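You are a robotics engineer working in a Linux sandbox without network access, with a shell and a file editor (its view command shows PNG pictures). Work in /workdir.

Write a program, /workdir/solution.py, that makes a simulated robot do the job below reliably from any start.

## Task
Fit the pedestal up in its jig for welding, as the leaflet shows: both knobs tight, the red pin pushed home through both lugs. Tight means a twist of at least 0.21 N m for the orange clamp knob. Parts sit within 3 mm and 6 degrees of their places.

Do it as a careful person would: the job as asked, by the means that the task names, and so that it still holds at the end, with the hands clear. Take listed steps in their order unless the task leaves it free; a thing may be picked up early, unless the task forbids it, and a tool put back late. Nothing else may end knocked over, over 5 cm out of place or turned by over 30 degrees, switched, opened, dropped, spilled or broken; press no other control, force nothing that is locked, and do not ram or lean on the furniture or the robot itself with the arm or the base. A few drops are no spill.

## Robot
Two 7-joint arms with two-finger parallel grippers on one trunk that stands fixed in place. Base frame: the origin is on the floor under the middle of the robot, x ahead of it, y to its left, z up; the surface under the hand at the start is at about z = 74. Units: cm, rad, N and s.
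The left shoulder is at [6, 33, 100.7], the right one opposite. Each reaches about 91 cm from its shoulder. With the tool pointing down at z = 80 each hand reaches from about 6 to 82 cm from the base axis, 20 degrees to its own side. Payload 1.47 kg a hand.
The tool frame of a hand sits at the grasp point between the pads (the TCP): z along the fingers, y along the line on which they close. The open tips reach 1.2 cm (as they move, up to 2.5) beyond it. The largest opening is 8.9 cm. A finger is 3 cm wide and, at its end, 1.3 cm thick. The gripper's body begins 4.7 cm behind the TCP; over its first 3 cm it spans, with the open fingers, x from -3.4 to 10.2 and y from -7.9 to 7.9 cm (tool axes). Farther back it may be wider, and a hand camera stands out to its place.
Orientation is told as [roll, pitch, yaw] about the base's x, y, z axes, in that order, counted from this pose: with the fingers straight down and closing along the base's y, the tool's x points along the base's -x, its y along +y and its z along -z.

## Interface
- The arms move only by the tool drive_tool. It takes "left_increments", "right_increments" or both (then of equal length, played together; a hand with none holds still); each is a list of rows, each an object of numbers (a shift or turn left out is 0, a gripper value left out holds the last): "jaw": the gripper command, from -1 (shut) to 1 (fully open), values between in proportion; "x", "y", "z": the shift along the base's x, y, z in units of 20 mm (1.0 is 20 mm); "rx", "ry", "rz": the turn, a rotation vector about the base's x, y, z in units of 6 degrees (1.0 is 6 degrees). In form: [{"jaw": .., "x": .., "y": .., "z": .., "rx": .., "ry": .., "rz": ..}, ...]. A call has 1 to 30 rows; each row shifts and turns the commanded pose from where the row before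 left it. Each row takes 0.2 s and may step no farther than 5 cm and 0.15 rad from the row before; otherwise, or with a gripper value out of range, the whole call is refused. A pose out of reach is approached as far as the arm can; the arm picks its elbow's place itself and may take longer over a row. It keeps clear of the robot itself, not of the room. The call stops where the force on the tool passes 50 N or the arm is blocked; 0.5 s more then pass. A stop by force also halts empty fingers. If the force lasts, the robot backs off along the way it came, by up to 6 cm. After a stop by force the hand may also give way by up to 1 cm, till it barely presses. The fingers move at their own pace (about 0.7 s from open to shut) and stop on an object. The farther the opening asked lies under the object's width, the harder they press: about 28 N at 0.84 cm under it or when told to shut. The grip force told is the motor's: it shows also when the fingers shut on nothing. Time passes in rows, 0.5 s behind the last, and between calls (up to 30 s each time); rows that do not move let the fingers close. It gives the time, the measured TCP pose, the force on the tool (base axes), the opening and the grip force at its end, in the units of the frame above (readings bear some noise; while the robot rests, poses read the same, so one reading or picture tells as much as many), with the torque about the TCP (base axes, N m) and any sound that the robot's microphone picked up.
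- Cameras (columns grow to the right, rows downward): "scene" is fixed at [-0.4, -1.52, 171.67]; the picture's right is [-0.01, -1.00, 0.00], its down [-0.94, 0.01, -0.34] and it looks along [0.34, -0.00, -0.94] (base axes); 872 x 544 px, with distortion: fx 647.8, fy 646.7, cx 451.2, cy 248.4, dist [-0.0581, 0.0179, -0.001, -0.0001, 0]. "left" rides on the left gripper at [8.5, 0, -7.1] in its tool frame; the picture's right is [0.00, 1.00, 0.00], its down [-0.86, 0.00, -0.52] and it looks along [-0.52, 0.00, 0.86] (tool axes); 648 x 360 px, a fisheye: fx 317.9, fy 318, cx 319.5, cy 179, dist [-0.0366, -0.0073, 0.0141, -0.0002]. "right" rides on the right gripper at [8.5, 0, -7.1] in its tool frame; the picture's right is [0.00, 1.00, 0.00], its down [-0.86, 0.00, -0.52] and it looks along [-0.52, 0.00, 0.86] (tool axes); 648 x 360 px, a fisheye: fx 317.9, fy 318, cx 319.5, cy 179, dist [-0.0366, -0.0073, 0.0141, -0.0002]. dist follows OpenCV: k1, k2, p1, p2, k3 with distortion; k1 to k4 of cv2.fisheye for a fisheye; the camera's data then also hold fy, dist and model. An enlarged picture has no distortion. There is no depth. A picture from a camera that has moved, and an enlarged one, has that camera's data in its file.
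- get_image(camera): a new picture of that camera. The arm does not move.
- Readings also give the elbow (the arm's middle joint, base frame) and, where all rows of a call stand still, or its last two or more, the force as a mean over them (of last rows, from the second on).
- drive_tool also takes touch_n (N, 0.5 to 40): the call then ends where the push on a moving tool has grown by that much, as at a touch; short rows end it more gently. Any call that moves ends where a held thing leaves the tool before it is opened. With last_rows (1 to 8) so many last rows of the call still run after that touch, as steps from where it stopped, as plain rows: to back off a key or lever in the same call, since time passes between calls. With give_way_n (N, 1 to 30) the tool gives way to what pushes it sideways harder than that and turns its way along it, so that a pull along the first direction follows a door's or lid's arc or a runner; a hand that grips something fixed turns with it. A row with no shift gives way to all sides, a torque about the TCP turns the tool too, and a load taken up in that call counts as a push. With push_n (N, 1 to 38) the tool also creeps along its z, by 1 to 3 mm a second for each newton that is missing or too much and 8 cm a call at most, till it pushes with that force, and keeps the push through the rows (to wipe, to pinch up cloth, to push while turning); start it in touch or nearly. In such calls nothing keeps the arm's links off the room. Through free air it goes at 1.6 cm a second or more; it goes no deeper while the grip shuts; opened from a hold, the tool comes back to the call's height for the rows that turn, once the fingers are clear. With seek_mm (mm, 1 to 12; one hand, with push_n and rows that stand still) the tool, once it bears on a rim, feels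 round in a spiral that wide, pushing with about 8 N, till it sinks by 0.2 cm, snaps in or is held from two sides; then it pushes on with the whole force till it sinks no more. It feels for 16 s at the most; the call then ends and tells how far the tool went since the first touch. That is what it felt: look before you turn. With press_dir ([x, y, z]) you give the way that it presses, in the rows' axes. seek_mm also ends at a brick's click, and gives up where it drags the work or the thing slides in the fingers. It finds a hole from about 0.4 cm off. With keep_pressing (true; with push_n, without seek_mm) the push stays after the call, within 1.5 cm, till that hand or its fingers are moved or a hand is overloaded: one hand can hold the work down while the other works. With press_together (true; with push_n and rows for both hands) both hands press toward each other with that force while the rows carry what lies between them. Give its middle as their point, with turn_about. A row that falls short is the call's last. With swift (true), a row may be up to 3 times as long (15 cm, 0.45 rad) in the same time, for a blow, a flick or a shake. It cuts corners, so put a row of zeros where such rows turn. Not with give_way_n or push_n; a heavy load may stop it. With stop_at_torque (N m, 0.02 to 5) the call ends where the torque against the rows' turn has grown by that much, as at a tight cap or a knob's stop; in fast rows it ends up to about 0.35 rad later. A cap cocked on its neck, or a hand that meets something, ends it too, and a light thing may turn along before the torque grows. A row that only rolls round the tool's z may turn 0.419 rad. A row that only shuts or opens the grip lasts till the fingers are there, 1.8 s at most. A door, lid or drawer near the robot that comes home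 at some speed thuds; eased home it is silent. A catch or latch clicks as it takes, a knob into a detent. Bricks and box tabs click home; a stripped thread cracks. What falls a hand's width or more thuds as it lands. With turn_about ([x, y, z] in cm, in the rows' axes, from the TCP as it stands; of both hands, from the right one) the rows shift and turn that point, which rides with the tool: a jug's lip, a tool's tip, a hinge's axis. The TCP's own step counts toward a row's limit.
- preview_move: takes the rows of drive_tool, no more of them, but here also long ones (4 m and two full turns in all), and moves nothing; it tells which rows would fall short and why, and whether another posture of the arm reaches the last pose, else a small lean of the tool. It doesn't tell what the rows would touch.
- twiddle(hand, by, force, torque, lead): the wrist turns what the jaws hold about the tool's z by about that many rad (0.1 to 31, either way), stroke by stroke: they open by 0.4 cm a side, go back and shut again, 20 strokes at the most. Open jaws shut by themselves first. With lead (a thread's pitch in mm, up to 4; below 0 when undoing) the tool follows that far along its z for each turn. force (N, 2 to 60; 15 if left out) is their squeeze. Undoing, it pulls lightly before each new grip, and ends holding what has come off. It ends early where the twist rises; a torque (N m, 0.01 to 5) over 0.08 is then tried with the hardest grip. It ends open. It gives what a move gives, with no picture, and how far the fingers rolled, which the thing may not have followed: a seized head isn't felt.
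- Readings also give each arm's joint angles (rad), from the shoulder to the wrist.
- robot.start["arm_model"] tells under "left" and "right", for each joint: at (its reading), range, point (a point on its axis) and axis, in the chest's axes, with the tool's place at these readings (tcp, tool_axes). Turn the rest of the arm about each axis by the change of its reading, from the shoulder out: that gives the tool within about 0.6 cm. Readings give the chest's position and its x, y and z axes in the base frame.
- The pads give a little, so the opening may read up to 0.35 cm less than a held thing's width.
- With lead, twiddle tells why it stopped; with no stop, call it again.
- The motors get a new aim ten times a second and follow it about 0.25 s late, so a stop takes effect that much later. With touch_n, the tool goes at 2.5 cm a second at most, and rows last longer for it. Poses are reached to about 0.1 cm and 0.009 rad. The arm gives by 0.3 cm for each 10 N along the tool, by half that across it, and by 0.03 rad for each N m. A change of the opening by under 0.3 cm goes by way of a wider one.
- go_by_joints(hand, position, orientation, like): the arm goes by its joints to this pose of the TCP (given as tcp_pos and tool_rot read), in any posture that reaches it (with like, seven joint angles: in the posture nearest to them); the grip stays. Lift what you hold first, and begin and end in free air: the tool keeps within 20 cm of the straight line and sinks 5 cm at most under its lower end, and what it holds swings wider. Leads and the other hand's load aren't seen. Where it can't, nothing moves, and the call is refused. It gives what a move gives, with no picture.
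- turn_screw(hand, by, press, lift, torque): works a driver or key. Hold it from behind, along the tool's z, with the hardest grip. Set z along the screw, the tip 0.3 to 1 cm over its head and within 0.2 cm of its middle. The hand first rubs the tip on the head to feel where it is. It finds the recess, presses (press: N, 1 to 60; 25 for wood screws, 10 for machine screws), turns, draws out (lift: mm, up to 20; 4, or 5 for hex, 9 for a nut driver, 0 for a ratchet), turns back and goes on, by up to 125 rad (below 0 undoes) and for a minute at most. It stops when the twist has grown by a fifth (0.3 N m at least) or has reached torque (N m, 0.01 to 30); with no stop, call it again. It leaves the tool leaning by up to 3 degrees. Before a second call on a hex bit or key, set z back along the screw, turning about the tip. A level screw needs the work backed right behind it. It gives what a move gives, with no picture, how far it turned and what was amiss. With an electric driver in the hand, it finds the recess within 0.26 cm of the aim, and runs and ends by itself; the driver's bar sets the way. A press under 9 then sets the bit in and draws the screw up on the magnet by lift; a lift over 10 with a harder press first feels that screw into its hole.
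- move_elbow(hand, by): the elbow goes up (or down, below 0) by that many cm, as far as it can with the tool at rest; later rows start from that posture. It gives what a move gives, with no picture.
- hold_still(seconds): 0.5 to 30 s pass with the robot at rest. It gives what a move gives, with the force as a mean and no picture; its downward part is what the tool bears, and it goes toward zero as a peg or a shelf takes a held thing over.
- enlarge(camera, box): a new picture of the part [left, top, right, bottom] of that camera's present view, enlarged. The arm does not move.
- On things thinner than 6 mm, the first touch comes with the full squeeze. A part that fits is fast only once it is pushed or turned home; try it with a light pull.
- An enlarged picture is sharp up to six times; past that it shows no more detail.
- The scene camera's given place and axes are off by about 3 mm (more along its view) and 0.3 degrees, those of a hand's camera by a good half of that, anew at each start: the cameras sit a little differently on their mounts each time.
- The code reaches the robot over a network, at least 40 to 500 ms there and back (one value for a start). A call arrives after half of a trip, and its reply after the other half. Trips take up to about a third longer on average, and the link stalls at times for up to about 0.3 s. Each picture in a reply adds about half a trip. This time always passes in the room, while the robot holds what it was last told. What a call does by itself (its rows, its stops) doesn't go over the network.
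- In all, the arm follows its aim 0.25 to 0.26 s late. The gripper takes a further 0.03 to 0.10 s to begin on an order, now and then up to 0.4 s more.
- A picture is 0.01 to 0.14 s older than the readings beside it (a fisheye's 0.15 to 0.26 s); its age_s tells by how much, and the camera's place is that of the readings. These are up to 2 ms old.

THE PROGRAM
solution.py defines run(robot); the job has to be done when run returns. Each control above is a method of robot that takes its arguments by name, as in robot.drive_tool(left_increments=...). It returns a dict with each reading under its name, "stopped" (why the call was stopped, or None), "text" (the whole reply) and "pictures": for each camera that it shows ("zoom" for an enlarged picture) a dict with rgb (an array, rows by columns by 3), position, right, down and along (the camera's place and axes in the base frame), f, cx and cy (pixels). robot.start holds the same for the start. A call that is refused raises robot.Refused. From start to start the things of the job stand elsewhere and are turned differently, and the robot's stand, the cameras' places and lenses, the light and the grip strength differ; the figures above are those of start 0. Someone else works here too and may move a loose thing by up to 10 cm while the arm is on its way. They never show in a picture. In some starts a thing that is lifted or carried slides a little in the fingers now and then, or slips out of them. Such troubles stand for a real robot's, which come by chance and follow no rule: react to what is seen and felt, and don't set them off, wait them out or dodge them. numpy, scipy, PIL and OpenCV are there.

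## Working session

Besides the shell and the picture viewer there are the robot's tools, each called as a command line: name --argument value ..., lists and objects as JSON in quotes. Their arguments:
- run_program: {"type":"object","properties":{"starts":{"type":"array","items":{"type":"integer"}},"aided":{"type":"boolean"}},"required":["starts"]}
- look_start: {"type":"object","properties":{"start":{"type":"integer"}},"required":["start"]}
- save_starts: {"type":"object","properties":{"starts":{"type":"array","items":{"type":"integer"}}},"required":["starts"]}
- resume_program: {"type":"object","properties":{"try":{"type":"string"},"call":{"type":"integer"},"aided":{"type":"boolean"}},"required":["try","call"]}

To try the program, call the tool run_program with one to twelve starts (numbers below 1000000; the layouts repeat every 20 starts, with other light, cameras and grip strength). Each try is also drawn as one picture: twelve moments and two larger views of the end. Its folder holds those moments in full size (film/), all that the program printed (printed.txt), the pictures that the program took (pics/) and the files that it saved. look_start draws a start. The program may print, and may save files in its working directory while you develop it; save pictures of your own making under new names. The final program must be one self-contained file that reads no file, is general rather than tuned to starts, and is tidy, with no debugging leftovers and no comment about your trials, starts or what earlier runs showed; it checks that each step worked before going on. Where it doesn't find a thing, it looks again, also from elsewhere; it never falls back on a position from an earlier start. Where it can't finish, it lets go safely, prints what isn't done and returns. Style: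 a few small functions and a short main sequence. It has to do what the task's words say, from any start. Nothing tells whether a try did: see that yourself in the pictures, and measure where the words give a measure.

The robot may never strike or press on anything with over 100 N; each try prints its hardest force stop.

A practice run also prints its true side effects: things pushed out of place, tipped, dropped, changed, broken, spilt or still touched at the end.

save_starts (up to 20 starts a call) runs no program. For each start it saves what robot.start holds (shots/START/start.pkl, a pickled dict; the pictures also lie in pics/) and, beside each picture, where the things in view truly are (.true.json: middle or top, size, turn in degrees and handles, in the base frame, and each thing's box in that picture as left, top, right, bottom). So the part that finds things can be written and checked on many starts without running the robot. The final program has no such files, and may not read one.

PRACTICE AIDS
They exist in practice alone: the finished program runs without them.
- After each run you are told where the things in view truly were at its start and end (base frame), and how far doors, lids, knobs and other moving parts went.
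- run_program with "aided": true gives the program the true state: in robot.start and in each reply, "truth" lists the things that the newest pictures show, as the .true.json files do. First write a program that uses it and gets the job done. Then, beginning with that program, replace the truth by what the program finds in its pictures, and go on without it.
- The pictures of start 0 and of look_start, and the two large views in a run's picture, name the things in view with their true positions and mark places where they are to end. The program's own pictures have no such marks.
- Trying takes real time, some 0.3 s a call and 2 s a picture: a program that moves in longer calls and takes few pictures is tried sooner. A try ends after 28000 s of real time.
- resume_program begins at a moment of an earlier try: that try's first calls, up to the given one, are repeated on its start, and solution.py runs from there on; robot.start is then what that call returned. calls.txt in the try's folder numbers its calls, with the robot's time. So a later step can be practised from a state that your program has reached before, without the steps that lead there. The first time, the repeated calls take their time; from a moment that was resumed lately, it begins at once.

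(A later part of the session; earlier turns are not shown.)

```bash
cd /workdir && cat src/20_vision.py src/30_arm.py
```

```text
# ---------------------------------------------------------------- fitting shapes to pictures

def camera_pose(picture):
    return frame(picture["position"], np.array([picture[k] for k in ("right", "down", "along")]).T)


class View:
    """An undistorted picture. mount is the camera's correction, shared by all its pictures."""

    def __init__(self, picture, mount, screens=()):
        self.rgb, self.mount, self.screens = picture["rgb"], mount, list(screens)
        self.given = camera_pose(picture)
        self.focal, self.centre = picture["f"], np.array([picture["cx"], picture["cy"]])
        image = cv2.GaussianBlur(np.log(self.rgb.astype(np.float32) + 30), (0, 0), 0.7)
        gx, gy = (cv2.Scharr(image, cv2.CV_32F, *order, scale=1 / 32) for order in ((1, 0), (0, 1)))
        self.gradient = np.dstack([(gx * gx - gy * gy).mean(2), (2 * gx * gy).mean(2)])

    def pose(self):
        return self.given @ self.mount

    def eye(self):
        return self.pose()[:3, 3]

    def project(self, points):
        local = transform(inverse(self.pose()), points)
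        depth = np.maximum(local[..., 2], 0.1)
        return local[..., :2] / depth[..., None] * self.focal + self.centre, depth

    def ray(self, pixels):
        flat = (np.asarray(pixels) - self.centre) / self.focal
        return unit(np.concatenate([flat, np.ones_like(flat[..., :1])], -1) @ self.pose()[:3, :3].T)

    def on_level(self, pixels, z):
        rays = self.ray(pixels)
        return self.eye() + rays * (z - self.eye()[2]) / np.minimum(rays[..., 2:], -0.05)

    def from_above(self, point, radius, scale):
        """The picture as this eye would see it looking straight down, with scale pixels to the cm at the point."""
        eye, size = self.eye(), round(2 * radius * scale)
        centre = size / 2 + scale * (eye - point)[:2] * (1, -1)
        columns, rows = np.meshgrid(*(np.arange(size) - centre[:, None]) / scale)
        pixels = self.project(np.dstack([eye[0] + columns, eye[1] - rows, np.full_like(rows, point[2])]))[0]
        rgb = cv2.remap(self.rgb, pixels.astype(np.float32), None, cv2.INTER_LINEAR)
        return View(dict(rgb=rgb, position=eye, right=X, down=-Y, along=-Z, f=scale * (eye - point)[2],
                         cx=centre[0], cy=centre[1]), np.eye(4))

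    def colours(self):
        """A mask for each colour, judged against the wood of the table to take out the camera's cast."""
        red, green, blue = np.log(cv2.blur(self.rgb.astype(np.float32), (3, 3)) + 8).transpose(2, 0, 1)
        warmth, lit = red - blue, red > 3.5
        warmth += 0.42 - np.median(np.r_[warmth[lit & (warmth > 0.22) & (warmth < 0.7)], [0.42] * 1000])
        return {"steel": lit & (warmth < 0.04), "pale": lit & (warmth < 0.24), "wood": lit & (abs(warmth - 0.48) < 0.21),
                "orange": (warmth > 0.9) & (red - green < 0.66 * warmth),
                "red": (warmth > 0.6) & (red - green > 0.66 * warmth)}

    def contains(self, pixels, border=3):
        return ((pixels > border) & (pixels < np.array(self.rgb.shape[1::-1]) - 1 - border)).all(-1)

    def contour(self, pose, edges):
        """The edge points in this picture: place, pixel, depth and normal in the picture."""
        points = transform(pose, edges[:, :3])
        pixels, depth = self.project(points)
        along = self.project(points + 0.01 * edges[:, 3:6] @ pose[:3, :3].T)[0] - pixels
        used = self.contains(pixels) & (np.linalg.norm(along, axis=1) > 0.002 * self.focal / depth)
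        return points[used], pixels[used], depth[used], unit(along[used])[:, ::-1] * (1, -1)

    def planes(self, pixels, normals):
        """The normals of the planes through the eye and these edges of the picture."""
        return np.c_[normals, -((pixels - self.centre) * normals).sum(1) / self.focal] @ self.pose()[:3, :3].T

    def erase(self, things):
        """Wipes out the edges that these things account for."""
        known = np.zeros_like(self.gradient)
        for thing in things:
            _, pixels, depth, normals = self.contour(thing.pose, thing.outline(self.eye(), things))
            for pixel, size, (nx, ny) in zip(pixels.round().astype(int), 0.2 * self.focal / depth, normals):
                cv2.circle(known, pixel.tolist(), round(size), (nx * nx - ny * ny, 2 * nx * ny), -1)
        self.gradient[(unit(self.gradient) * known).sum(-1) > 0.85] = 0

    def peaks(self, pixels, normals, steps):
        """Looks for edges at these steps along each normal: their weight and strength at all but the outer steps,
        and by what share of a step each is off."""
        places = pixels[:, None] + normals[:, None] * steps[..., None]
        field = cv2.remap(self.gradient, places.astype(np.float32), None, cv2.INTER_LINEAR)
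        nx, ny = normals.T[..., None]
        strength = np.sqrt(np.maximum(field[..., 0] * (nx * nx - ny * ny) + field[..., 1] * 2 * nx * ny, 0))
        before, here, after = strength[:, :-2], strength[:, 1:-1], strength[:, 2:]
        weight = ((here > before) & (here >= after)) * here ** 2 / (here ** 2 + FAINT_EDGE ** 2)
        return weight, here, (after - before) / (2 * np.abs(2 * here - before - after) + 1e-9)

    def match(self, pose, edges, reach):
        """For each edge point: its place, the normal of the plane through eye and edge, the gap (cm) to the
        likeliest edge in the picture, that edge's weight, and the size of a pixel there."""
        points, pixels, depth, normals = self.contour(pose, edges)
        if not len(points):
            return points, points, depth, depth, depth
        size = depth / self.focal
        spread = np.hypot(reach / size, 0.7)
        step = max(0.5, np.median(spread) / 25)
        steps = np.arange(-1, 1.001, 1 / math.ceil(2.5 * spread.max() / step)) * 2.5 * spread.max()
        weight, strength, off = self.peaks(pixels, normals, steps[None])
        likelihood = weight * strength ** 0.25 * np.exp(-0.5 * (steps[1:-1] / spread[:, None]) ** 2)
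        best = np.arange(len(points)), np.argmax(likelihood, 1)
        gap = steps[1:-1][best[1]] + (steps[1] - steps[0]) * np.clip(off[best], -0.5, 0.5)
        return points, self.planes(pixels, normals), gap * size, weight[best], size


FAINT_EDGE, TRIBES, SWARM = 0.015, 6, 500
ANY_POSE = (3, 3, 3, 0.4, 0.4, 0.4)


def sliding(pose):
    """The freedom of a thing that rests level."""
    vertical = np.abs(pose[2, :3]) > 0.7
    return np.r_[np.where(vertical, 0.005, 3), np.where(vertical, 0.2, 1e-4)]


def narrowing(reach):
    return [max(reach * 0.7 ** k, 0.03) for k in range(3 + math.ceil(math.log(0.03 / reach, 0.7)))]


def sights(thing, views, screens):
    """Each view with the thing's edges that it shows."""
    return [(view, thing.outline(view.eye(), view.screens + list(screens))) for view in views]


def leverage(pose, points, planes):
    """How far a step of the pose moves each point across its plane."""
    normals = planes @ pose[:3, :3]
    return np.c_[normals, np.cross(transform(inverse(pose), points), normals)]


def edge_equations(pose, view, edges, reach):
    """Weighted linear equations for the thing's and for the camera's step, and the gaps that they should close."""
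    points, planes, gaps, weight, size = view.match(pose, edges, reach)
    weight = np.sqrt(weight / (1 + (gaps / np.hypot(0.7 * reach, 0.4 * size)) ** 2) ** 2) / np.hypot(0.1, 2 * size)
    of_thing, of_camera = (leverage(moved, points, planes) * weight[:, None] for moved in (pose, view.pose()))
    return of_thing, -of_camera, gaps * weight


def snap(pose, seen, reach, expected, freedom):
    """The nearest pose that lies on the pictures' edges, held to the expected one with these standard deviations."""
    prior = np.diag(1 / np.asarray(freedom, float))
    for scale in narrowing(reach):
        rows, _, gaps = map(np.concatenate, zip(*[edge_equations(pose, *sight, scale) for sight in seen]))
        rows, gaps = np.vstack([rows, prior]), np.r_[gaps, prior @ offset(pose, expected)]
        pose = pose @ twist(np.linalg.solve(rows.T @ rows, rows.T @ gaps))
    return pose


def agreement(pose, seen):
    """The share of the edges in sight that the pictures confirm."""
    _, _, gaps, weight, size = map(np.concatenate, zip(*[view.match(pose, edges, 0.03) for view, edges in seen]))
    return (weight * np.exp(-0.5 * (gaps / np.hypot(0.04, 0.7 * size)) ** 2)).sum() / max(len(gaps), 40)


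def support(thing, views, screens=()):
    return agreement(thing.pose, sights(thing, views, screens))


def swarm(thing, seen, scatter):
    """Likely poses of the thing: random steps from its pose are bred toward the pictures' edges, seen ever sharper."""
    pivot, gaps, levers, weights = thing.pose @ frame(thing.shape.middle), np.arange(-2.5, 2.51, 0.025), [], []
    for view, edges in seen:
        points, pixels, depth, normals = view.contour(thing.pose, edges[::len(edges) * len(seen) // 250 + 1])
        if len(points):
            levers.append(leverage(pivot, points, view.planes(pixels, normals)) / 0.025)
            weights.append(view.peaks(pixels, normals, gaps * view.focal / depth[:, None])[0])
    if not levers:
        return [thing.pose]
    levers, weights = np.vstack(levers).astype(np.float32), np.vstack(weights).astype(np.float32)
    random, starts = np.random.default_rng(0), np.arange(len(weights)) * weights.shape[1]
    steps = random.normal(size=(TRIBES, SWARM, 6)) * scatter * 0.7 + random.normal(size=(TRIBES, 1, 6)) * scatter * 0.5
    for blur in np.geomspace(max(scatter[:3].max() / 3, 0.08), 0.04, 14):
        kernel = np.exp(-0.5 * (gaps[70:-70] / blur) ** 2)[None]
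        blurred = np.minimum(cv2.filter2D(weights, -1, kernel), 1).ravel()
        cells = np.clip((steps.astype(np.float32) @ levers.T + len(gaps) / 2 - 0.5).astype(int), 0, len(gaps) - 3)
        ranks = np.argsort(-blurred[cells + starts].mean(-1))[:, :SWARM // 10]
        best = np.take_along_axis(steps, ranks[..., None], 1)
        mixes = random.normal(size=(TRIBES, SWARM, SWARM // 10)) / math.sqrt(SWARM // 10)
        steps = np.tile(best, (1, 10, 1)) + 0.6 * mixes @ (best - best.mean(1, keepdims=True))
        steps[:, :SWARM // 10] = best
    return [pivot @ twist(step) @ frame(-thing.shape.middle) for step in best[:, 0]]


def fit(thing, views, reach, freedom=ANY_POSE, screens=()):
    """Moves the thing onto the edges that lie within about reach. Returns its support."""
    expected, sizes = thing.pose, (thing.shape.high - thing.shape.low) ** 2
    scatter = np.minimum(reach * np.r_[1, 1, 1, 2 / np.sqrt(sizes.sum() - sizes)], freedom)
    for share in (1, 0.6):
        seen = sights(thing, views, screens)
        poses = [snap(pose, seen, 0.07, expected, freedom) for pose in [thing.pose] + swarm(thing, seen, share * scatter)]
        thing.pose = max(poses, key=lambda pose: agreement(pose, seen))
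    return support(thing, views, screens)


def calibrate(thing, views, mounts, screens):
    """Refines the cameras' mounts together with the pose of a thing that stands on the table."""
    deviations = np.concatenate([sliding(thing.pose)] + [[0.2] * 3 + [0.004] * 3] * len(mounts))
    seen = sights(thing, views, screens)
    for scale in narrowing(0.25) + [0.03] * 3:
        matrix = np.diag(1 / deviations ** 2)
        vector = matrix @ np.concatenate([np.zeros(6)] + [offset(mount, np.eye(4)) for mount in mounts])
        for view, edges in seen:
            of_thing, of_camera, gaps = edge_equations(thing.pose, view, edges, scale)
            rows = np.hstack([of_thing] + [of_camera * (mount is view.mount) for mount in mounts])
            matrix, vector = matrix + rows.T @ rows, vector + rows.T @ gaps
        for pose, step in zip([thing.pose] + mounts, np.linalg.solve(matrix, vector).reshape(-1, 6)):
            pose[:] = pose @ twist(step)

# ---------------------------------------------------------------- the arms

OPEN, FINGER = 8.9, 3.0
BENT = np.array([0, 0, 0, QUARTER, 0, 0, 0])
# Balls that cover the right arm's links in the posture BENT: joints before it, place from the shoulder, radius.
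LINKS = np.array([(2, 0, 0, 0, 6.2), (2, -1, 5.5, 3, 5.8), (2, -2, 5.5, 12, 5.8), (2, -1, 0, 14, 6), (3, 0, 0, 21, 5.5),
                  (3, 5.3, 1.5, 29.3, 5.5), (4, 5.3, -6.3, 29.3, 5.2), (4, 10, -6.3, 34, 5.2), (4, 15, -5, 37, 5.5),
                  (4, 16, 0, 37, 5.2), (5, 23, 0, 37, 5), (5, 28, -3, 37, 5), (5, 34, -5, 37, 5), (5, 39.5, -5, 37, 5),
                  (6, 39.5, 1, 37, 5), (6, 39.5, 0, 44.6, 5.2)])


def tip_reach(width):
    """How far the fingertips stand beyond the TCP at this opening."""
    return float(np.interp(width, (0, 2, 4, 5.8, 7, OPEN), (2.46, 2.54, 2.40, 2.15, 1.89, 1.22)))


@functools.lru_cache(None)
def gripper(width):
    """The gripper's shape in the tool frame, points on it, and the room that each point needs."""
    tip, inner = tip_reach(width), width / 2
    steps = [(0.7, 0.3, 0), (1.05, 0.75, 0.3), (1.35, 4.0, 0.75), (2.8, tip + 4.7, 4.0)]
    fingers = [block((-1.6, min(s * inner, s * (inner + thick)), tip - top),
                     (1.6, max(s * inner, s * (inner + thick)), tip - bottom))
               for thick, top, bottom in steps for s in BOTH]
    body = [block((-2.2, -7.9, -12), (2.2, 7.9, -4.7)), block((-3.4, -4, -12), (3.4, 4, -4.7)),
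            block((-6, -4.5, -24), (6, 4.5, -10)), block((6, -1.8, -13), (10.6, 1.8, -5.3))]
    fine, coarse = np.vstack([surface(p, 0.6) for p in fingers]), np.vstack([surface(p, 2.0) for p in body])
    return Shape(*fingers, *body), np.vstack([fine, coarse]), np.r_[[0.05] * len(fine), [1.0] * len(coarse)]


def line(start, goal, step):
    """Poses from start to goal, at most step apart."""
    way = offset(start, goal)
    count = max(1, math.ceil(max(np.linalg.norm(way[:3]) / step, np.linalg.norm(way[3:]) / min(0.12, step / 12))))
    return [start @ twist(way * k / count) for k in range(1, count + 1)]


class Arm:
    """An arm with its gripper and camera. All arms share one dict of the latest readings.

    The tool lands with some scatter about its command; aim is the pose about which it lands at present.
    """

    def __init__(self, robot, readings, hand):
        self.robot, self.readings, self.hand = robot, readings, hand
        self.side = 1 if hand == "left" else -1
        model, chest = readings["arm_model"][hand], frame(readings["chest position"], np.array(readings["chest axes"]).T)
        self.zero, (self.lowest, self.highest) = np.array(model["at"]), np.array(model["range"]).T
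        self.pivots, self.axes = transform(chest, model["point"]), unit(np.array(model["axis"]) @ chest[:3, :3].T)
        self.zero_pose = chest @ frame(model["tcp"], np.array(model["tool_axes"]).T)
        self.rests = np.linalg.inv(self.chain(BENT))[LINKS[:, 0].astype(int) - 1]
        self.lens = readings["pictures"][hand]
        self.camera, self.mount = inverse(self.pose) @ camera_pose(self.lens), np.eye(4)
        self.aim, self.load, self.grip, self.origin = self.pose, None, None, None

    @property
    def pose(self):
        return tool_pose(self.readings[self.hand + "_tcp_pos"], self.readings[self.hand + "_tool_rot"])

    @property
    def width(self):
        return self.readings[self.hand + "_width"]

    @property
    def joints(self):
        return np.array(self.readings[self.hand + "_joint angles"])

    def body(self):
        return Thing("gripper", self.pose, gripper(round(self.width, 1))[0])

    def chain(self, joints):
        """For each link, the motion that takes it from the model's posture to these angles."""
        turns = [rotation(axis * angle) for axis, angle in zip(self.axes, joints - self.zero)]
        motions = [frame(pivot - turned @ pivot, turned) for pivot, turned in zip(self.pivots, turns)]
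        return np.array(list(itertools.accumulate(motions, np.matmul)))

    def tool_at(self, joints):
        return self.chain(joints)[-1] @ self.zero_pose

    def links(self, joints):
        """The middles of the balls that cover the links."""
        places = np.c_[self.pivots[0] + LINKS[:, 1:4] * (1, -self.side, 1), np.ones(len(LINKS))]
        return (self.chain(joints)[LINKS[:, 0].astype(int) - 1] @ self.rests @ places[..., None])[:, :3, 0]

    def touches(self, points, room):
        gaps = np.linalg.norm(points[:, None] - self.links(self.joints), axis=-1) - LINKS[:, 4]
        return (gaps.min(1) < room).any() or self.body().touches(points, room)

    def solve(self, pose, seed):
        """Joint angles near the seed, with its third one kept, that reach the pose within their ranges; or None."""
        joints, free = np.array(seed, float), [0, 1, 3, 4, 5, 6]
        for _ in range(25):
            motions = self.chain(joints)
            tool, axes = motions[-1] @ self.zero_pose, (motions[:, :3, :3] @ self.axes[..., None])[..., 0]
            error = np.r_[(pose - tool)[:3, 3] / 30, rotation_vector(pose[:3, :3] @ tool[:3, :3].T)]
            if np.linalg.norm(error) < 0.003:
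                joints[6] = math.remainder(joints[6], 2 * math.pi)
                return joints if (joints > self.lowest).all() and (joints < self.highest).all() else None
            pivots = (motions[:, :3, :3] @ self.pivots[..., None])[..., 0] + motions[:, :3, 3]
            jacobian = np.c_[np.cross(axes, tool[:3, 3] - pivots) / 30, axes].T[:, free]
            step = jacobian.T @ np.linalg.solve(jacobian @ jacobian.T + 0.001 * np.eye(6), error)
            joints[free] += step * min(1, 0.7 / np.abs(step).max())
        return None

    def call(self, control, **arguments):
        reply = getattr(self.robot, control)(**arguments)
        self.readings.update(reply)
        return reply

    def settle(self, goal, stopped):
        """Brings the aim up to date after a move, and checks that the load is still there."""
        if stopped:
            way = unit((goal - self.aim)[:3, 3])
            self.aim = frame(way * (way @ (self.pose - self.aim)[:3, 3])) @ self.aim
        else:
            self.aim = goal @ twist(0.35 * offset(goal, self.pose))
        note("drive", self.hand, offset(self.aim, self.pose), stopped and stopped[:90], self.readings.get("sound") or "")
        if mismatch(self.aim, self.pose) > 0.6:
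            self.aim = self.pose
        self.check_load()
        return stopped

    def swing(self, goal, joints):
        """Goes to the goal by the joints. Returns why the arm was stopped, or None."""
        reply = self.call("go_by_joints", hand=self.hand, position=goal[:3, 3].tolist(),
                          orientation=tool_angles(goal), like=joints.tolist())
        return self.settle(goal, reply["stopped"])

    def drive(self, poses, **options):
        """Drives through the poses. Returns why the arm was stopped, or None."""
        steps = [np.r_[(b - a)[:3, 3] / 2, rotation_vector(b[:3, :3] @ a[:3, :3].T) / math.radians(6)]
                 for a, b in zip([self.aim] + poses, poses)]
        rows, stopped = [dict(zip(("x", "y", "z", "rx", "ry", "rz"), step.tolist())) for step in steps], None
        while rows and not stopped:
            stopped = self.call("drive_tool", **{self.hand + "_increments": rows[:30]}, **options)["stopped"]
            rows = rows[30:]
        return self.settle(poses[-1], stopped)

    def move(self, goal, step=2.0, **options):
        return self.drive(line(self.aim, goal, step), **options)

    def set_opening(self, width):
        self.call("drive_tool", **{self.hand + "_increments": [{"jaw": min(2 * width / OPEN - 1, 1.0)}]})

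    def mean_force(self):
        return np.array(self.call("hold_still", seconds=1.0)[self.hand + "_mean force"])

    def check_load(self):
        if self.load:
            self.load.pose = self.pose @ inverse(self.grip.pose)
            if self.width < max(self.grip.width - 0.6, self.grip.width / 2):
                part, self.load = self.load, None
                raise Lost(part, f"the {part.kind} slipped out of the fingers")

    def look(self, point, radius, screens=()):
        """An enlarged picture of what lies within radius of the point."""
        self.call("hold_still", seconds=0.5)
        self.check_load()
        local = transform(inverse(self.pose @ self.camera), point)
        middle = unit(local[:2]) * angle_between(local, Z) * self.lens["f"] + (self.lens["cx"], self.lens["cy"])
        half = max(math.atan(radius / np.linalg.norm(local)) * self.lens["f"], 54)
        box = np.clip([middle - half, middle + half], 0, self.lens["rgb"].shape[1::-1]).astype(int)
        if (box[1] - box[0]).min() < 20:
            raise Trouble("the place to look at is outside the picture")
        picture = self.call("enlarge", camera=self.hand, box=box.ravel().tolist())["pictures"]["zoom"]
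        return View(picture, self.mount, screens)
```

```bash
cd /workdir && cat src/40_cell.py src/50_search.py
```

```text
# ---------------------------------------------------------------- moving about the cell

SWIVELS = (0, 0.35, -0.35, 0.7, -0.7)
CARRY_Z = TABLE_Z + 4.2


def wall(y):
    return Thing("wall", shift(y=y), Shape(block((-100, -50, 0), (200, 0, 200))))


class Cell:
    """The arms and all that is known to be on the table. corner is the table's front right corner, once seen."""

    def __init__(self, robot):
        readings = dict(robot.start)
        self.arms = [Arm(robot, readings, hand) for hand in ("right", "left")]
        self.things, self.jig = [], None
        self.corner = self.arms[0].pivots[0, :2] - (0, 14)

    def other(self, arm):
        return self.arms[arm is self.arms[0]]

    def fitted(self):
        return [thing for thing in self.things if thing.place is not None]

    def loose(self, kind):
        return [thing for thing in self.things if thing.kind == kind and thing.place is None]

    def is_clear(self, points, room, ignore=None):
        return (points[:, 2] - room > TABLE_Z).all() and \
            not any(thing.touches(points, room) for thing in self.things if thing is not ignore)

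    def hand_is_clear(self, pose, width, ignore=None, least=0.0):
        _, points, room = gripper(round(width, 1))
        return self.is_clear(transform(pose, points), np.maximum(room, least), ignore)

    def postures(self, arm, pose):
        """Joint angles that reach the pose at ease with the links clear of the room, the highest elbow first."""
        joints = np.array([0, 0, 0, 1.9, 0, 1.2, 0])
        for swivel in SWIVELS:
            joints = arm.solve(pose, np.r_[joints[:2], swivel, joints[3:]])
            if joints is None:
                return
            at_ease = np.minimum(joints - arm.lowest, arm.highest - joints).min() > 0.2 and joints[3] > 0.55
            if at_ease and self.is_clear(arm.links(joints), LINKS[:, 4] + 1.5):
                yield joints

    def posture(self, arm, pose):
        return next(self.postures(arm, pose), None)

    def look(self, arm, point, radius):
        view = arm.look(point, radius)
        view.screens = [each.body() for each in self.arms]
        return view


def passes(cell, arm, pose):
    """Whether the hand and its load have room at this pose on their way."""
    if arm.load:
        points = transform(pose @ inverse(arm.grip.pose), arm.load.shape.edges[::2, :3])
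        if points[:, 2].min() < CARRY_Z or not cell.is_clear(points, 1.0, arm.load):
            return False
    return cell.hand_is_clear(pose, arm.width, arm.load, 1.0)


def arm_passes(cell, arm, joints, apart=2.5):
    """Whether the links keep clear of the room, and the arm with its hand clear of the other arm."""
    links, hand = arm.links(joints), transform(arm.tool_at(joints), gripper(round(arm.width, 1))[1][::3])
    room = apart + np.r_[LINKS[:, 4], np.zeros(len(hand))]
    return cell.is_clear(links, LINKS[:, 4] + 0.5) and not cell.other(arm).touches(np.vstack([links, hand]), room)


def sweep(arm, first, last):
    """The postures on the way from first to last, so close that the hand moves about 1.5 cm between them."""
    length = mismatch(arm.tool_at(first), arm.tool_at(last)) + 10 * np.abs(last - first).max()
    return np.linspace(first, last, 2 + int(length / 2))[1:]


def route(cell, arm, goal):
    """The lowest free way straight up, across by the joints and straight down to the goal, or None.

    It is given by the two poses at the top and the joint angles for the second one.
    """
    heights = min(arm.aim[2, 3], goal[2, 3]) + np.array([0, 1.5, 3, 5, 7, 10, 14, 20, 28])
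    arrivals = [joints for joints in cell.postures(arm, goal) if arm_passes(cell, arm, joints, 4.5)]
    for arrival, height in itertools.product(arrivals, heights):
        start, end = (shift(z=max(height - pose[2, 3], 0)) @ pose for pose in (arm.aim, goal))
        first, last = arm.solve(start, arm.joints), arm.solve(end, arrival)
        if first is not None and last is not None:
            across = sweep(arm, first, last)
            if all(arm_passes(cell, arm, joints) for joints in across[::-2]) \
                    and all(passes(cell, arm, arm.tool_at(joints)) for joints in [first, *across]):
                return start, end, last
    return None


def try_travel(cell, arm, goal, other_busy=False):
    """Takes the tool to the goal, after parking the other arm if that is in the way. False if there is no way."""
    other, way = cell.other(arm), route(cell, arm, goal)
    if not way and not (other_busy or other.load) and mismatch(other.pose, parking(cell, other)) > 1:
        park(cell, other)
        way = route(cell, arm, goal)
    if not way:
        note("no route", arm.hand, goal[:3, 3])
        return False
    start, end, joints = way
    try:
        stopped = (mismatch(arm.aim, start) > 0.1 and arm.move(start, 1.0 if arm.load else 2.0)) or arm.swing(end, joints) \
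            or (mismatch(end, goal) > 0.1 and arm.move(goal))
    except arm.robot.Refused:
        note("refused", arm.hand, goal[:3, 3], joints)
        return False
    note("travel", arm.hand, goal[:3, 3], arm.joints, round(end[2, 3], 1))
    if stopped or mismatch(arm.pose, goal) > 1:
        note(arm.readings["text"])
        raise Trouble(f"the {arm.hand} arm did not arrive")
    return True


def travel(cell, arm, goal):
    if not try_travel(cell, arm, goal):
        raise Trouble(f"the {arm.hand} arm finds no free way")


def parking(cell, arm):
    return tool_pose((42, 38 if arm.hand == "left" else cell.corner[1] + 14, 114), (0, 0, math.pi))


def park(cell, arm):
    return try_travel(cell, arm, parking(cell, arm), other_busy=True)


def viewpoint(arm, point, heading, slant, distance):
    """The tool pose from which the camera sees the point along this heading, slant from the vertical."""
    off_axis = np.clip(slant, 0.25, 0.5)
    target = arm.camera[:3, 3] + distance * np.array([-math.sin(off_axis), 0, math.cos(off_axis)])
    return tool_pose(point, (0, off_axis - slant, heading)) @ frame(-target)


def go_to_view(cell, arm, point, heading, slant, distance, other_busy=False):
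    """Goes to the free viewpoint whose heading is nearest to the one asked for."""
    for change in sorted(np.arange(-3.0, 3.1, 0.25), key=abs):
        pose = viewpoint(arm, point, heading + change, slant, distance)
        if cell.posture(arm, pose) is not None and passes(cell, arm, pose) \
                and (mismatch(arm.pose, pose) < 1 or try_travel(cell, arm, pose, other_busy)):
            return
    raise Trouble(f"the {arm.hand} camera has no view of the place")


def go_and_look(cell, arm, point, radius, heading, slant=0.5, distance=26.0):
    go_to_view(cell, arm, point, heading, slant, distance)
    return cell.look(arm, point, radius)


# ---------------------------------------------------------------- finding things

CHART_RADIUS, CHART_SCALE, PATCH, DIRECTIONS = 32, 4, 32, 12
COLOURS = {"jig": "pale", "rack": "pale", "tray": "pale", "knob": "orange", "pin": "red"}
TWO_FOLD = ("jig", "foot plate", "top plate")
ATTITUDES = {"knob": UPRIGHT + LYING + [DOWN], "pin": LYING}
RACK_SLOTS = [*[("web", shift(x, 0, BASE_Z + TAB) @ STANDING) for x in (4.65, 16.65)],
              *[("rib", shift(x, 0, BASE_Z) @ ACROSS) for x in (-4.85, -9.85)],
              *[("lug", shift(x, 0, BASE_Z + TAB) @ ACROSS) for x in (-15.35, -20.35)]]
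FOUND = 0.45


def windows(layers):
    """For each pixel, the patch round it."""
    padding = [(0, 0)] * (np.ndim(layers) - 2) + [(PATCH // 2, PATCH // 2)] * 2
    return np.lib.stride_tricks.sliding_window_view(np.pad(np.float32(layers), padding), (PATCH, PATCH), (-2, -1))


class Chart:
    """A picture as seen from above, with maps of its colours and of the edges that no known thing accounts for."""

    def __init__(self, cell, view):
        self.view = view
        middle = view.on_level(np.array(view.rgb.shape[1::-1]) / 2, TABLE_Z)
        self.above, fine = (view.from_above(middle, CHART_RADIUS, k * CHART_SCALE) for k in (1, 2))
        for each in (view, fine):
            each.erase(cell.things)
        power, angle = cv2.cartToPolar(*cv2.split(fine.gradient))
        weight = power / (power + (2 * FAINT_EDGE) ** 2)
        self.busy = cv2.GaussianBlur(weight[::2, ::2] ** 3, (0, 0), 1.5 * CHART_SCALE)
        edges = [cv2.dilate(weight * (np.cos(angle - 2 * math.pi * k / DIRECTIONS) > 0.8), np.ones((3, 3)))[::2, ::2]
                 for k in range(DIRECTIONS)]
        edges = [cv2.GaussianBlur(edge, (0, 0), 0.7) - cv2.blur(edge, (13, 13)) for edge in edges]
        places = self.above.on_level(np.dstack(np.indices(self.busy.shape)[::-1]), TABLE_Z + 3)
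        on_table = (places[..., :2] > cell.corner - 2).all(-1)
        self.colours = {name: mask & on_table for name, mask in self.above.colours().items()}
        self.windows = {name: windows(layer) for name, layer in {"edges": edges, **self.colours}.items()}

    def cells(self, points):
        """The rows and the columns in which the points show."""
        return tuple(np.clip(self.above.project(points)[0].round().astype(int), 0, len(self.busy) - 1).T[::-1])

    def scores(self, kind, pose):
        """How well a thing matches at this pose, and moved by up to half a patch along rows and columns."""
        edges = SHAPES[kind].facing(transform(inverse(pose), self.above.eye()))
        edges = edges[::len(edges) // 100 + 1]
        points, _, _, normals = self.above.contour(pose, edges)
        layers = np.round(np.arctan2(*normals.T[::-1]) * DIRECTIONS / math.pi).astype(int) % DIRECTIONS
        colour = self.windows[COLOURS.get(kind, "steel")][self.cells(transform(pose, SHAPES[kind].core(0.75)))]
        return self.windows["edges"][(layers, *self.cells(points))].sum(0) / len(edges) * (0.2 + colour.mean(0))

    def guesses(self, kind, poses):
        """For each patch that has the thing's colour, the best match of these poses moved level: (score, pose)."""
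        def moved(pose, pixel):
            return frame(self.above.on_level(pixel, pose[2, 3]) - pose[:3, 3]) @ pose

        for row, column in itertools.product(range(0, len(self.busy), PATCH), repeat=2):
            if self.colours[COLOURS.get(kind, "steel")][row:row + PATCH, column:column + PATCH].sum() >= 20:
                scores = np.array([self.scores(kind, moved(pose, np.add((column, row), PATCH // 2))) for pose in poses])
                best, down, right = np.unravel_index(scores.argmax(), scores.shape)
                yield scores.max(), moved(poses[best], (column + right, row + down))


def resting(kind, attitudes=UPRIGHT, headings=None, level=TABLE_Z):
    """The poses in which a thing rests on a level, in these attitudes, turned to these headings or to any."""
    shape = SHAPES[kind]
    if headings is None:
        headings = np.arange(0, math.pi if kind in TWO_FOLD else 2 * math.pi, min(0.8 / shape.radius, 0.2))
    return [shift(z=level - transform(attitude, [shape.low, shape.high])[:, 2].min()) @ turn(Z, heading) @ attitude
            for attitude in attitudes for heading in headings]


def colour_share(cell, thing, charts):
    """How much of what shows of the thing has its colour."""
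    points, hits = transform(thing.pose, thing.shape.core(0.8, 8)), []
    for chart in charts:
        pixels = np.round(chart.above.project(points)[0]).astype(int)
        shown = chart.above.contains(pixels) & chart.view.contains(chart.view.project(points)[0])
        for screen in chart.view.screens + cell.things:
            shown &= ~screen.hides(points, chart.view.eye())
        hits += list(chart.colours[COLOURS.get(thing.kind, "steel")][tuple(pixels[shown].T[::-1])])
    return sum(hits) / max(len(hits), 10)


def is_free(cell, thing):
    return not any(known.touches(transform(thing.pose, thing.shape.core(0.5)), -0.1) for known in cell.things)


def quality(cell, thing, charts):
    """How well the pictures bear the thing out: by its edges and its colour, unless known things hide or fill it."""
    views = [chart.view for chart in charts]
    shown = sum(len(view.contour(thing.pose, edges)[0]) for view, edges in sights(thing, views, cell.things))
    whole = sum(len(edges) for view, edges in sights(thing, views, ()) if view.contains(view.project(thing.middle())[0]))
    if not (whole and is_free(cell, thing) and (thing.middle()[:2] > cell.corner).all()):
        return 0
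    return support(thing, views, cell.things) * min(colour_share(cell, thing, charts) + 0.3, 1) * min(1.6 * shown / whole, 1)


def best_match(cell, charts, candidates, fixed=False):
    """Fits the first few candidates. The best one is taken for a thing on the table if it is good enough."""
    matches = []
    for thing in candidates:
        if all(mismatch(known.alike(thing.pose), thing.pose) > 1.5 for score, known in matches if score > FOUND):
            fit(thing, [chart.view for chart in charts], 0.7, sliding(thing.pose) if fixed else ANY_POSE, cell.things)
            matches.append((quality(cell, thing, charts), thing))
        if len(matches) == 5:
            break
    score, thing = max(matches, key=lambda match: match[0], default=(0, None))
    note("find", thing and thing.kind, score, thing and thing.middle(), thing and thing.pose[2, :3], np.array([round(m[0], 2) for m in matches]))
    if score < FOUND - 0.1 * fixed:
        return None
    cell.things.append(thing)
    return thing


def find(cell, charts, kind, poses, fixed=False):
    """A new thing in one of these poses, moved level, or None. A loose thing may lie on others."""
    def lowest(pose, eye):
        ray = eye - pose[:3, 3]
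        raised = (Thing(kind, frame(rise * ray / ray[2]) @ pose) for rise in np.arange(0, 0.1 if fixed else 2.6, 0.5))
        return next((thing for thing in raised if cell.is_clear(thing.points()[::3], -0.24)), None)

    guesses = [(score, pose, chart.view.eye()) for chart in charts for score, pose in chart.guesses(kind, poses)]
    candidates = (lowest(pose, eye) for _, pose, eye in sorted(guesses, key=lambda guess: -guess[0]))
    return best_match(cell, charts, filter(None, candidates), fixed)


def any_attitude(kind):
    """Turns, about 15 degrees apart, for all the ways in which a part can lie."""
    spins, tilts = (ROUND[:1], 13) if SYMMETRIES[kind] is ROUND else (ROUND, 7)
    return [turn(Z, heading) @ turn(Y, tilt) @ spin for tilt in np.arange(tilts) * math.pi / 12 for spin in spins
            for heading in np.linspace(0, 2 * math.pi, 1 + int(21 * math.sin(tilt)), endpoint=False)]


def busy_places(cell, charts, near):
    """Places round near where all the charts show unexplained edges, the busiest first."""
    places = near + np.array(list(itertools.product(spread(1, 14), spread(1, 14), np.arange(0.5, 10))))
    business = np.prod([chart.busy[chart.cells(places)] + 0.01 for chart in charts], 0)
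    for leaflet in cell.loose("leaflet"):
        business *= leaflet.shape.prisms[0].distance(transform(inverse(leaflet.pose), places)) > 2.5
    for _ in range(4):
        place = places[business.argmax()]
        yield place
        business[np.linalg.norm(places - place, axis=1) < 4] = 0


def find_tumbled(cell, charts, kind, centre):
    """A new part at any angle with its middle near the centre, or None. All the charts vote on each pose."""
    places = centre + np.array(list(itertools.product(spread(0.33, 9), repeat=3)))
    cells = [tuple(np.clip(np.subtract(chart.cells(places), chart.cells([centre])) + PATCH // 2, 0, PATCH - 1))
             for chart in charts]
    guesses = []
    for attitude in any_attitude(kind):
        pose = attitude @ frame(-SHAPES[kind].middle)
        votes = sum(chart.scores(kind, frame(centre) @ pose)[each] for chart, each in zip(charts, cells))
        guesses.append((votes.max(), Thing(kind, frame(places[votes.argmax()]) @ pose)))
    candidates = (thing for _, thing in sorted(guesses, key=lambda guess: -guess[0]))
    return best_match(cell, charts, (thing for thing in candidates if cell.is_clear(thing.points()[::3], -0.7) and is_free(cell, thing)))


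def look_over_table(cell, x, heading):
    right, left = cell.arms
    stations = [(left, 24, 0.2), (left, 4, 0.2), (right, -18, 0.2), (right, -42, 0.4)]
    views = [go_and_look(cell, arm, (x, y, TABLE_Z), 27, heading if slant < 0.3 else -QUARTER, slant, 46.0)
             for arm, y, slant in stations]
    keep(cell, "survey", None, views)
    return views


def search_round(cell, kind, near):
    """Looks at a place from four sides for a loose part, which may have fallen there."""
    arm = cell.arms[int(near[1] > cell.jig.pose[1, 3] + 12)]
    arm.set_opening(OPEN)
    views = [go_and_look(cell, arm, near + 2 * Z, 17, heading, 0.5, 34.0) for heading in (-2.4, -0.8, 0.8, 2.4)]
    keep(cell, "search", None, views)
    charts = [Chart(cell, view) for view in views]
    return next(filter(None, (find_tumbled(cell, charts, kind, place) for place in busy_places(cell, charts, near))), None) \
        or find(cell, charts, kind, resting(kind, ATTITUDES.get(kind, UPRIGHT)))


def search(cell, kind, near=None):
    """Looks for a loose part: round a place first, then over the whole table from two sides."""
    part = near is not None and search_round(cell, kind, near)
    for x, heading in ((40, math.pi), (46, 0)):
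        if not part:
            charts = [Chart(cell, view) for view in look_over_table(cell, x, heading)]
            part = find(cell, charts, kind, resting(kind, ATTITUDES.get(kind, UPRIGHT)))
    if not part:
        raise Trouble(f"the {kind} is nowhere to be seen")
    return part


def table_map(cell, views):
    """A grid of places on the table's level, and where the pictures show wood and where only something unknown."""
    grid = np.dstack(np.meshgrid(np.arange(10, 80, 0.5), np.arange(-80, 65, 0.5), [TABLE_Z], indexing="ij"))
    points = grid.reshape(-1, 3)
    wood, seen = np.zeros((2, len(points)), bool)
    for view in views:
        pixels = view.project(points)[0]
        shown = view.contains(pixels)
        for thing in view.screens + cell.things:
            shown[shown] = ~thing.hides(points[shown], view.eye())
        wood[shown] |= view.colours()["wood"][tuple(pixels[shown].astype(int).T[::-1])]
        seen |= shown
    return grid, *(cv2.morphologyEx(mask.reshape(grid.shape[:2]).astype(np.uint8), cv2.MORPH_OPEN, np.ones((7, 7))) > 0
                   for mask in (wood, seen & ~wood))


def mark_table(cell, views):
    """Finds the table's front right corner. Beyond its right end there may be a wall."""
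    grid, wood, _ = table_map(cell, views)
    cell.corner = np.percentile(grid[wood][:, :2], 0.3, axis=0)
    cell.things.append(wall(cell.corner[1]))


def mark_clutter(cell, views):
    """Takes whatever else stands on the table beside the workplace for a box as high as it is wide."""
    grid, _, unknown = table_map(cell, views)
    unknown &= (grid[..., :2] > cell.corner + 2).all(-1) & (np.abs(grid[..., 1] - cell.jig.pose[1, 3]) > 38)
    count, labels = cv2.connectedComponents(unknown.astype(np.uint8))
    for label in range(1, count):
        low, high = grid[labels == label].min(0), grid[labels == label].max(0)
        height = min(1.3 * (high - low)[:2].min(), 14)
        cell.things.append(Thing("clutter", np.eye(4), Shape(block(low, high + height * Z))))
        note("clutter", low, high)


def find_leaflet(cell):
    """The leaflet is a sloping sheet behind the jig that is brighter than what lies round it."""
    behind = cell.jig.pose[:3, 3] * (1, 1, 0) + (25, 0, TABLE_Z)
    view = go_and_look(cell, cell.arms[0], behind + (7, 0, 10), 45, 0.2, 0.8, 52.0)
    brightness = np.log(cv2.blur(view.rgb[..., 2].astype(np.float32), (3, 3)) + 30)
    corners, slope = rectangle(np.linalg.norm(LEAFLET_TOP), 42), unit(np.r_[LEAFLET_TOP, 0])
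    rim = np.linspace(corners, np.roll(corners, 1, 0), 14)[1:-1].reshape(-1, 2)
    outward = np.sign(rim) * np.isclose(np.abs(rim), corners[0])
    pairs = [(rim + side * outward + (corners[0, 0], 0)) @ [slope, Z] for side in (-0.5, 0.5)]
    places = behind + np.array(list(itertools.product(spread(0.5, 30), spread(0.5, 40), [0])))
    matches = []
    for pose in (turn(Z, heading) @ STANDING for heading in spread(0.025, 16)):
        pixels = [view.project(places[:, None] + transform(pose, points))[0].astype(np.float32) for points in pairs]
        inner, outer = (cv2.remap(brightness, each, None, cv2.INTER_LINEAR, borderMode=cv2.BORDER_REPLICATE) for each in pixels)
        scores = np.clip(inner - outer, -0.2, 0.2).mean(1)
        matches.append((scores.max(), frame(places[scores.argmax()]) @ pose))
    leaflet = Thing("leaflet", max(matches, key=lambda match: match[0])[1])
    cell.things.append(leaflet)
    note("leaflet", max(m[0] for m in matches), leaflet.middle(), math.degrees(math.atan2(*leaflet.pose[1::-1, 0])) - 90)
    keep(cell, "leaflet", leaflet, [view])


def calibrate_cameras(cell):
    stations = [(-0.8, 0.9, 36), (-1.57, 0.3, 18), (-2.4, 0.3, 38), (2.2, 0.45, 18), (0.9, 0.3, 28)]
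    views = [go_and_look(cell, arm, cell.jig.pose[:3, 3], 13, arm.side * heading, slant, distance)
             for arm in cell.arms for heading, slant, distance in stations]
    fit(cell.jig, views, 0.4, sliding(cell.jig.pose), cell.things)
    calibrate(cell.jig, views, [arm.mount for arm in cell.arms], cell.things)
    note("jig", cell.jig.pose[:3, 3], support(cell.jig, views, cell.things), *[offset(np.eye(4), arm.mount) for arm in cell.arms])
    keep(cell, "jig", cell.jig, views)


def find_jig(cell):
    """Finds the jig, with its x to the left, and what may stand in the arms' way. Returns the pictures."""
    for x, heading in ((44, -QUARTER), (40, math.pi)):
        cell.things = [wall(cell.corner[1])]
        views = look_over_table(cell, x, heading)
        cell.things.clear()
        mark_table(cell, views)
        charts = [Chart(cell, view) for view in views]
        cell.jig = find(cell, charts, "jig", resting("jig"), fixed=True)
        if cell.jig:
            find_leaflet(cell)
            mark_clutter(cell, views)
            return views
    raise Trouble("the jig is nowhere to be seen")


def fill_rack(cell, rack, views):
    """Stands the parts in the rack, which way round it agrees best with the pictures."""
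    options = []
    for flip in FLIPS[::2]:
        parts = [Thing(kind, rack.pose @ flip @ slot) for kind, slot in RACK_SLOTS]
        turned = Thing("rack", rack.pose @ flip)
        fit(turned, views, 0.3, sliding(rack.pose), parts)
        parts = [Thing(kind, turned.pose @ slot) for kind, slot in RACK_SLOTS]
        options.append((sum(support(part, views, parts + [turned]) for part in parts), turned.pose, parts))
    note("rack", [option[0] for option in options])
    _, rack.pose, parts = max(options, key=lambda option: option[0])
    cell.things += parts


def find_parts(cell, views):
    """Finds the stands, which are square with the jig, and the parts. What is missed is searched for later."""
    charts = [Chart(cell, view) for view in views]
    square = math.atan2(*cell.jig.pose[1::-1, 0]) + QUARTER * np.arange(4)
    rack = find(cell, charts, "rack", resting("rack", headings=square), fixed=True)
    if rack:
        fill_rack(cell, rack, views)
    find(cell, charts, "tray", resting("tray", headings=square), fixed=True)
    for kind in ("foot plate", "top plate", "knob", "knob"):
        find(cell, charts, kind, resting(kind, headings=[0] if kind == "knob" else None))
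    pin = find(cell, charts, "pin", resting("pin", LYING, level=TABLE_Z + 1.2))
    if pin and pin.middle()[2] > TABLE_Z + 1.55:
        foot = np.r_[transform(pin.pose, -3.2 * Z)[:2], TABLE_Z]
        cell.things.append(Thing("pin rest", frame(foot) @ turn(Z, math.atan2(*-pin.pose[1::-1, 2]))))


def survey(cell):
    for arm in cell.arms[::-1]:
        park(cell, arm)
    views = find_jig(cell)
    calibrate_cameras(cell)
    find_parts(cell, views)
    keep(cell, "found", None, views)
```

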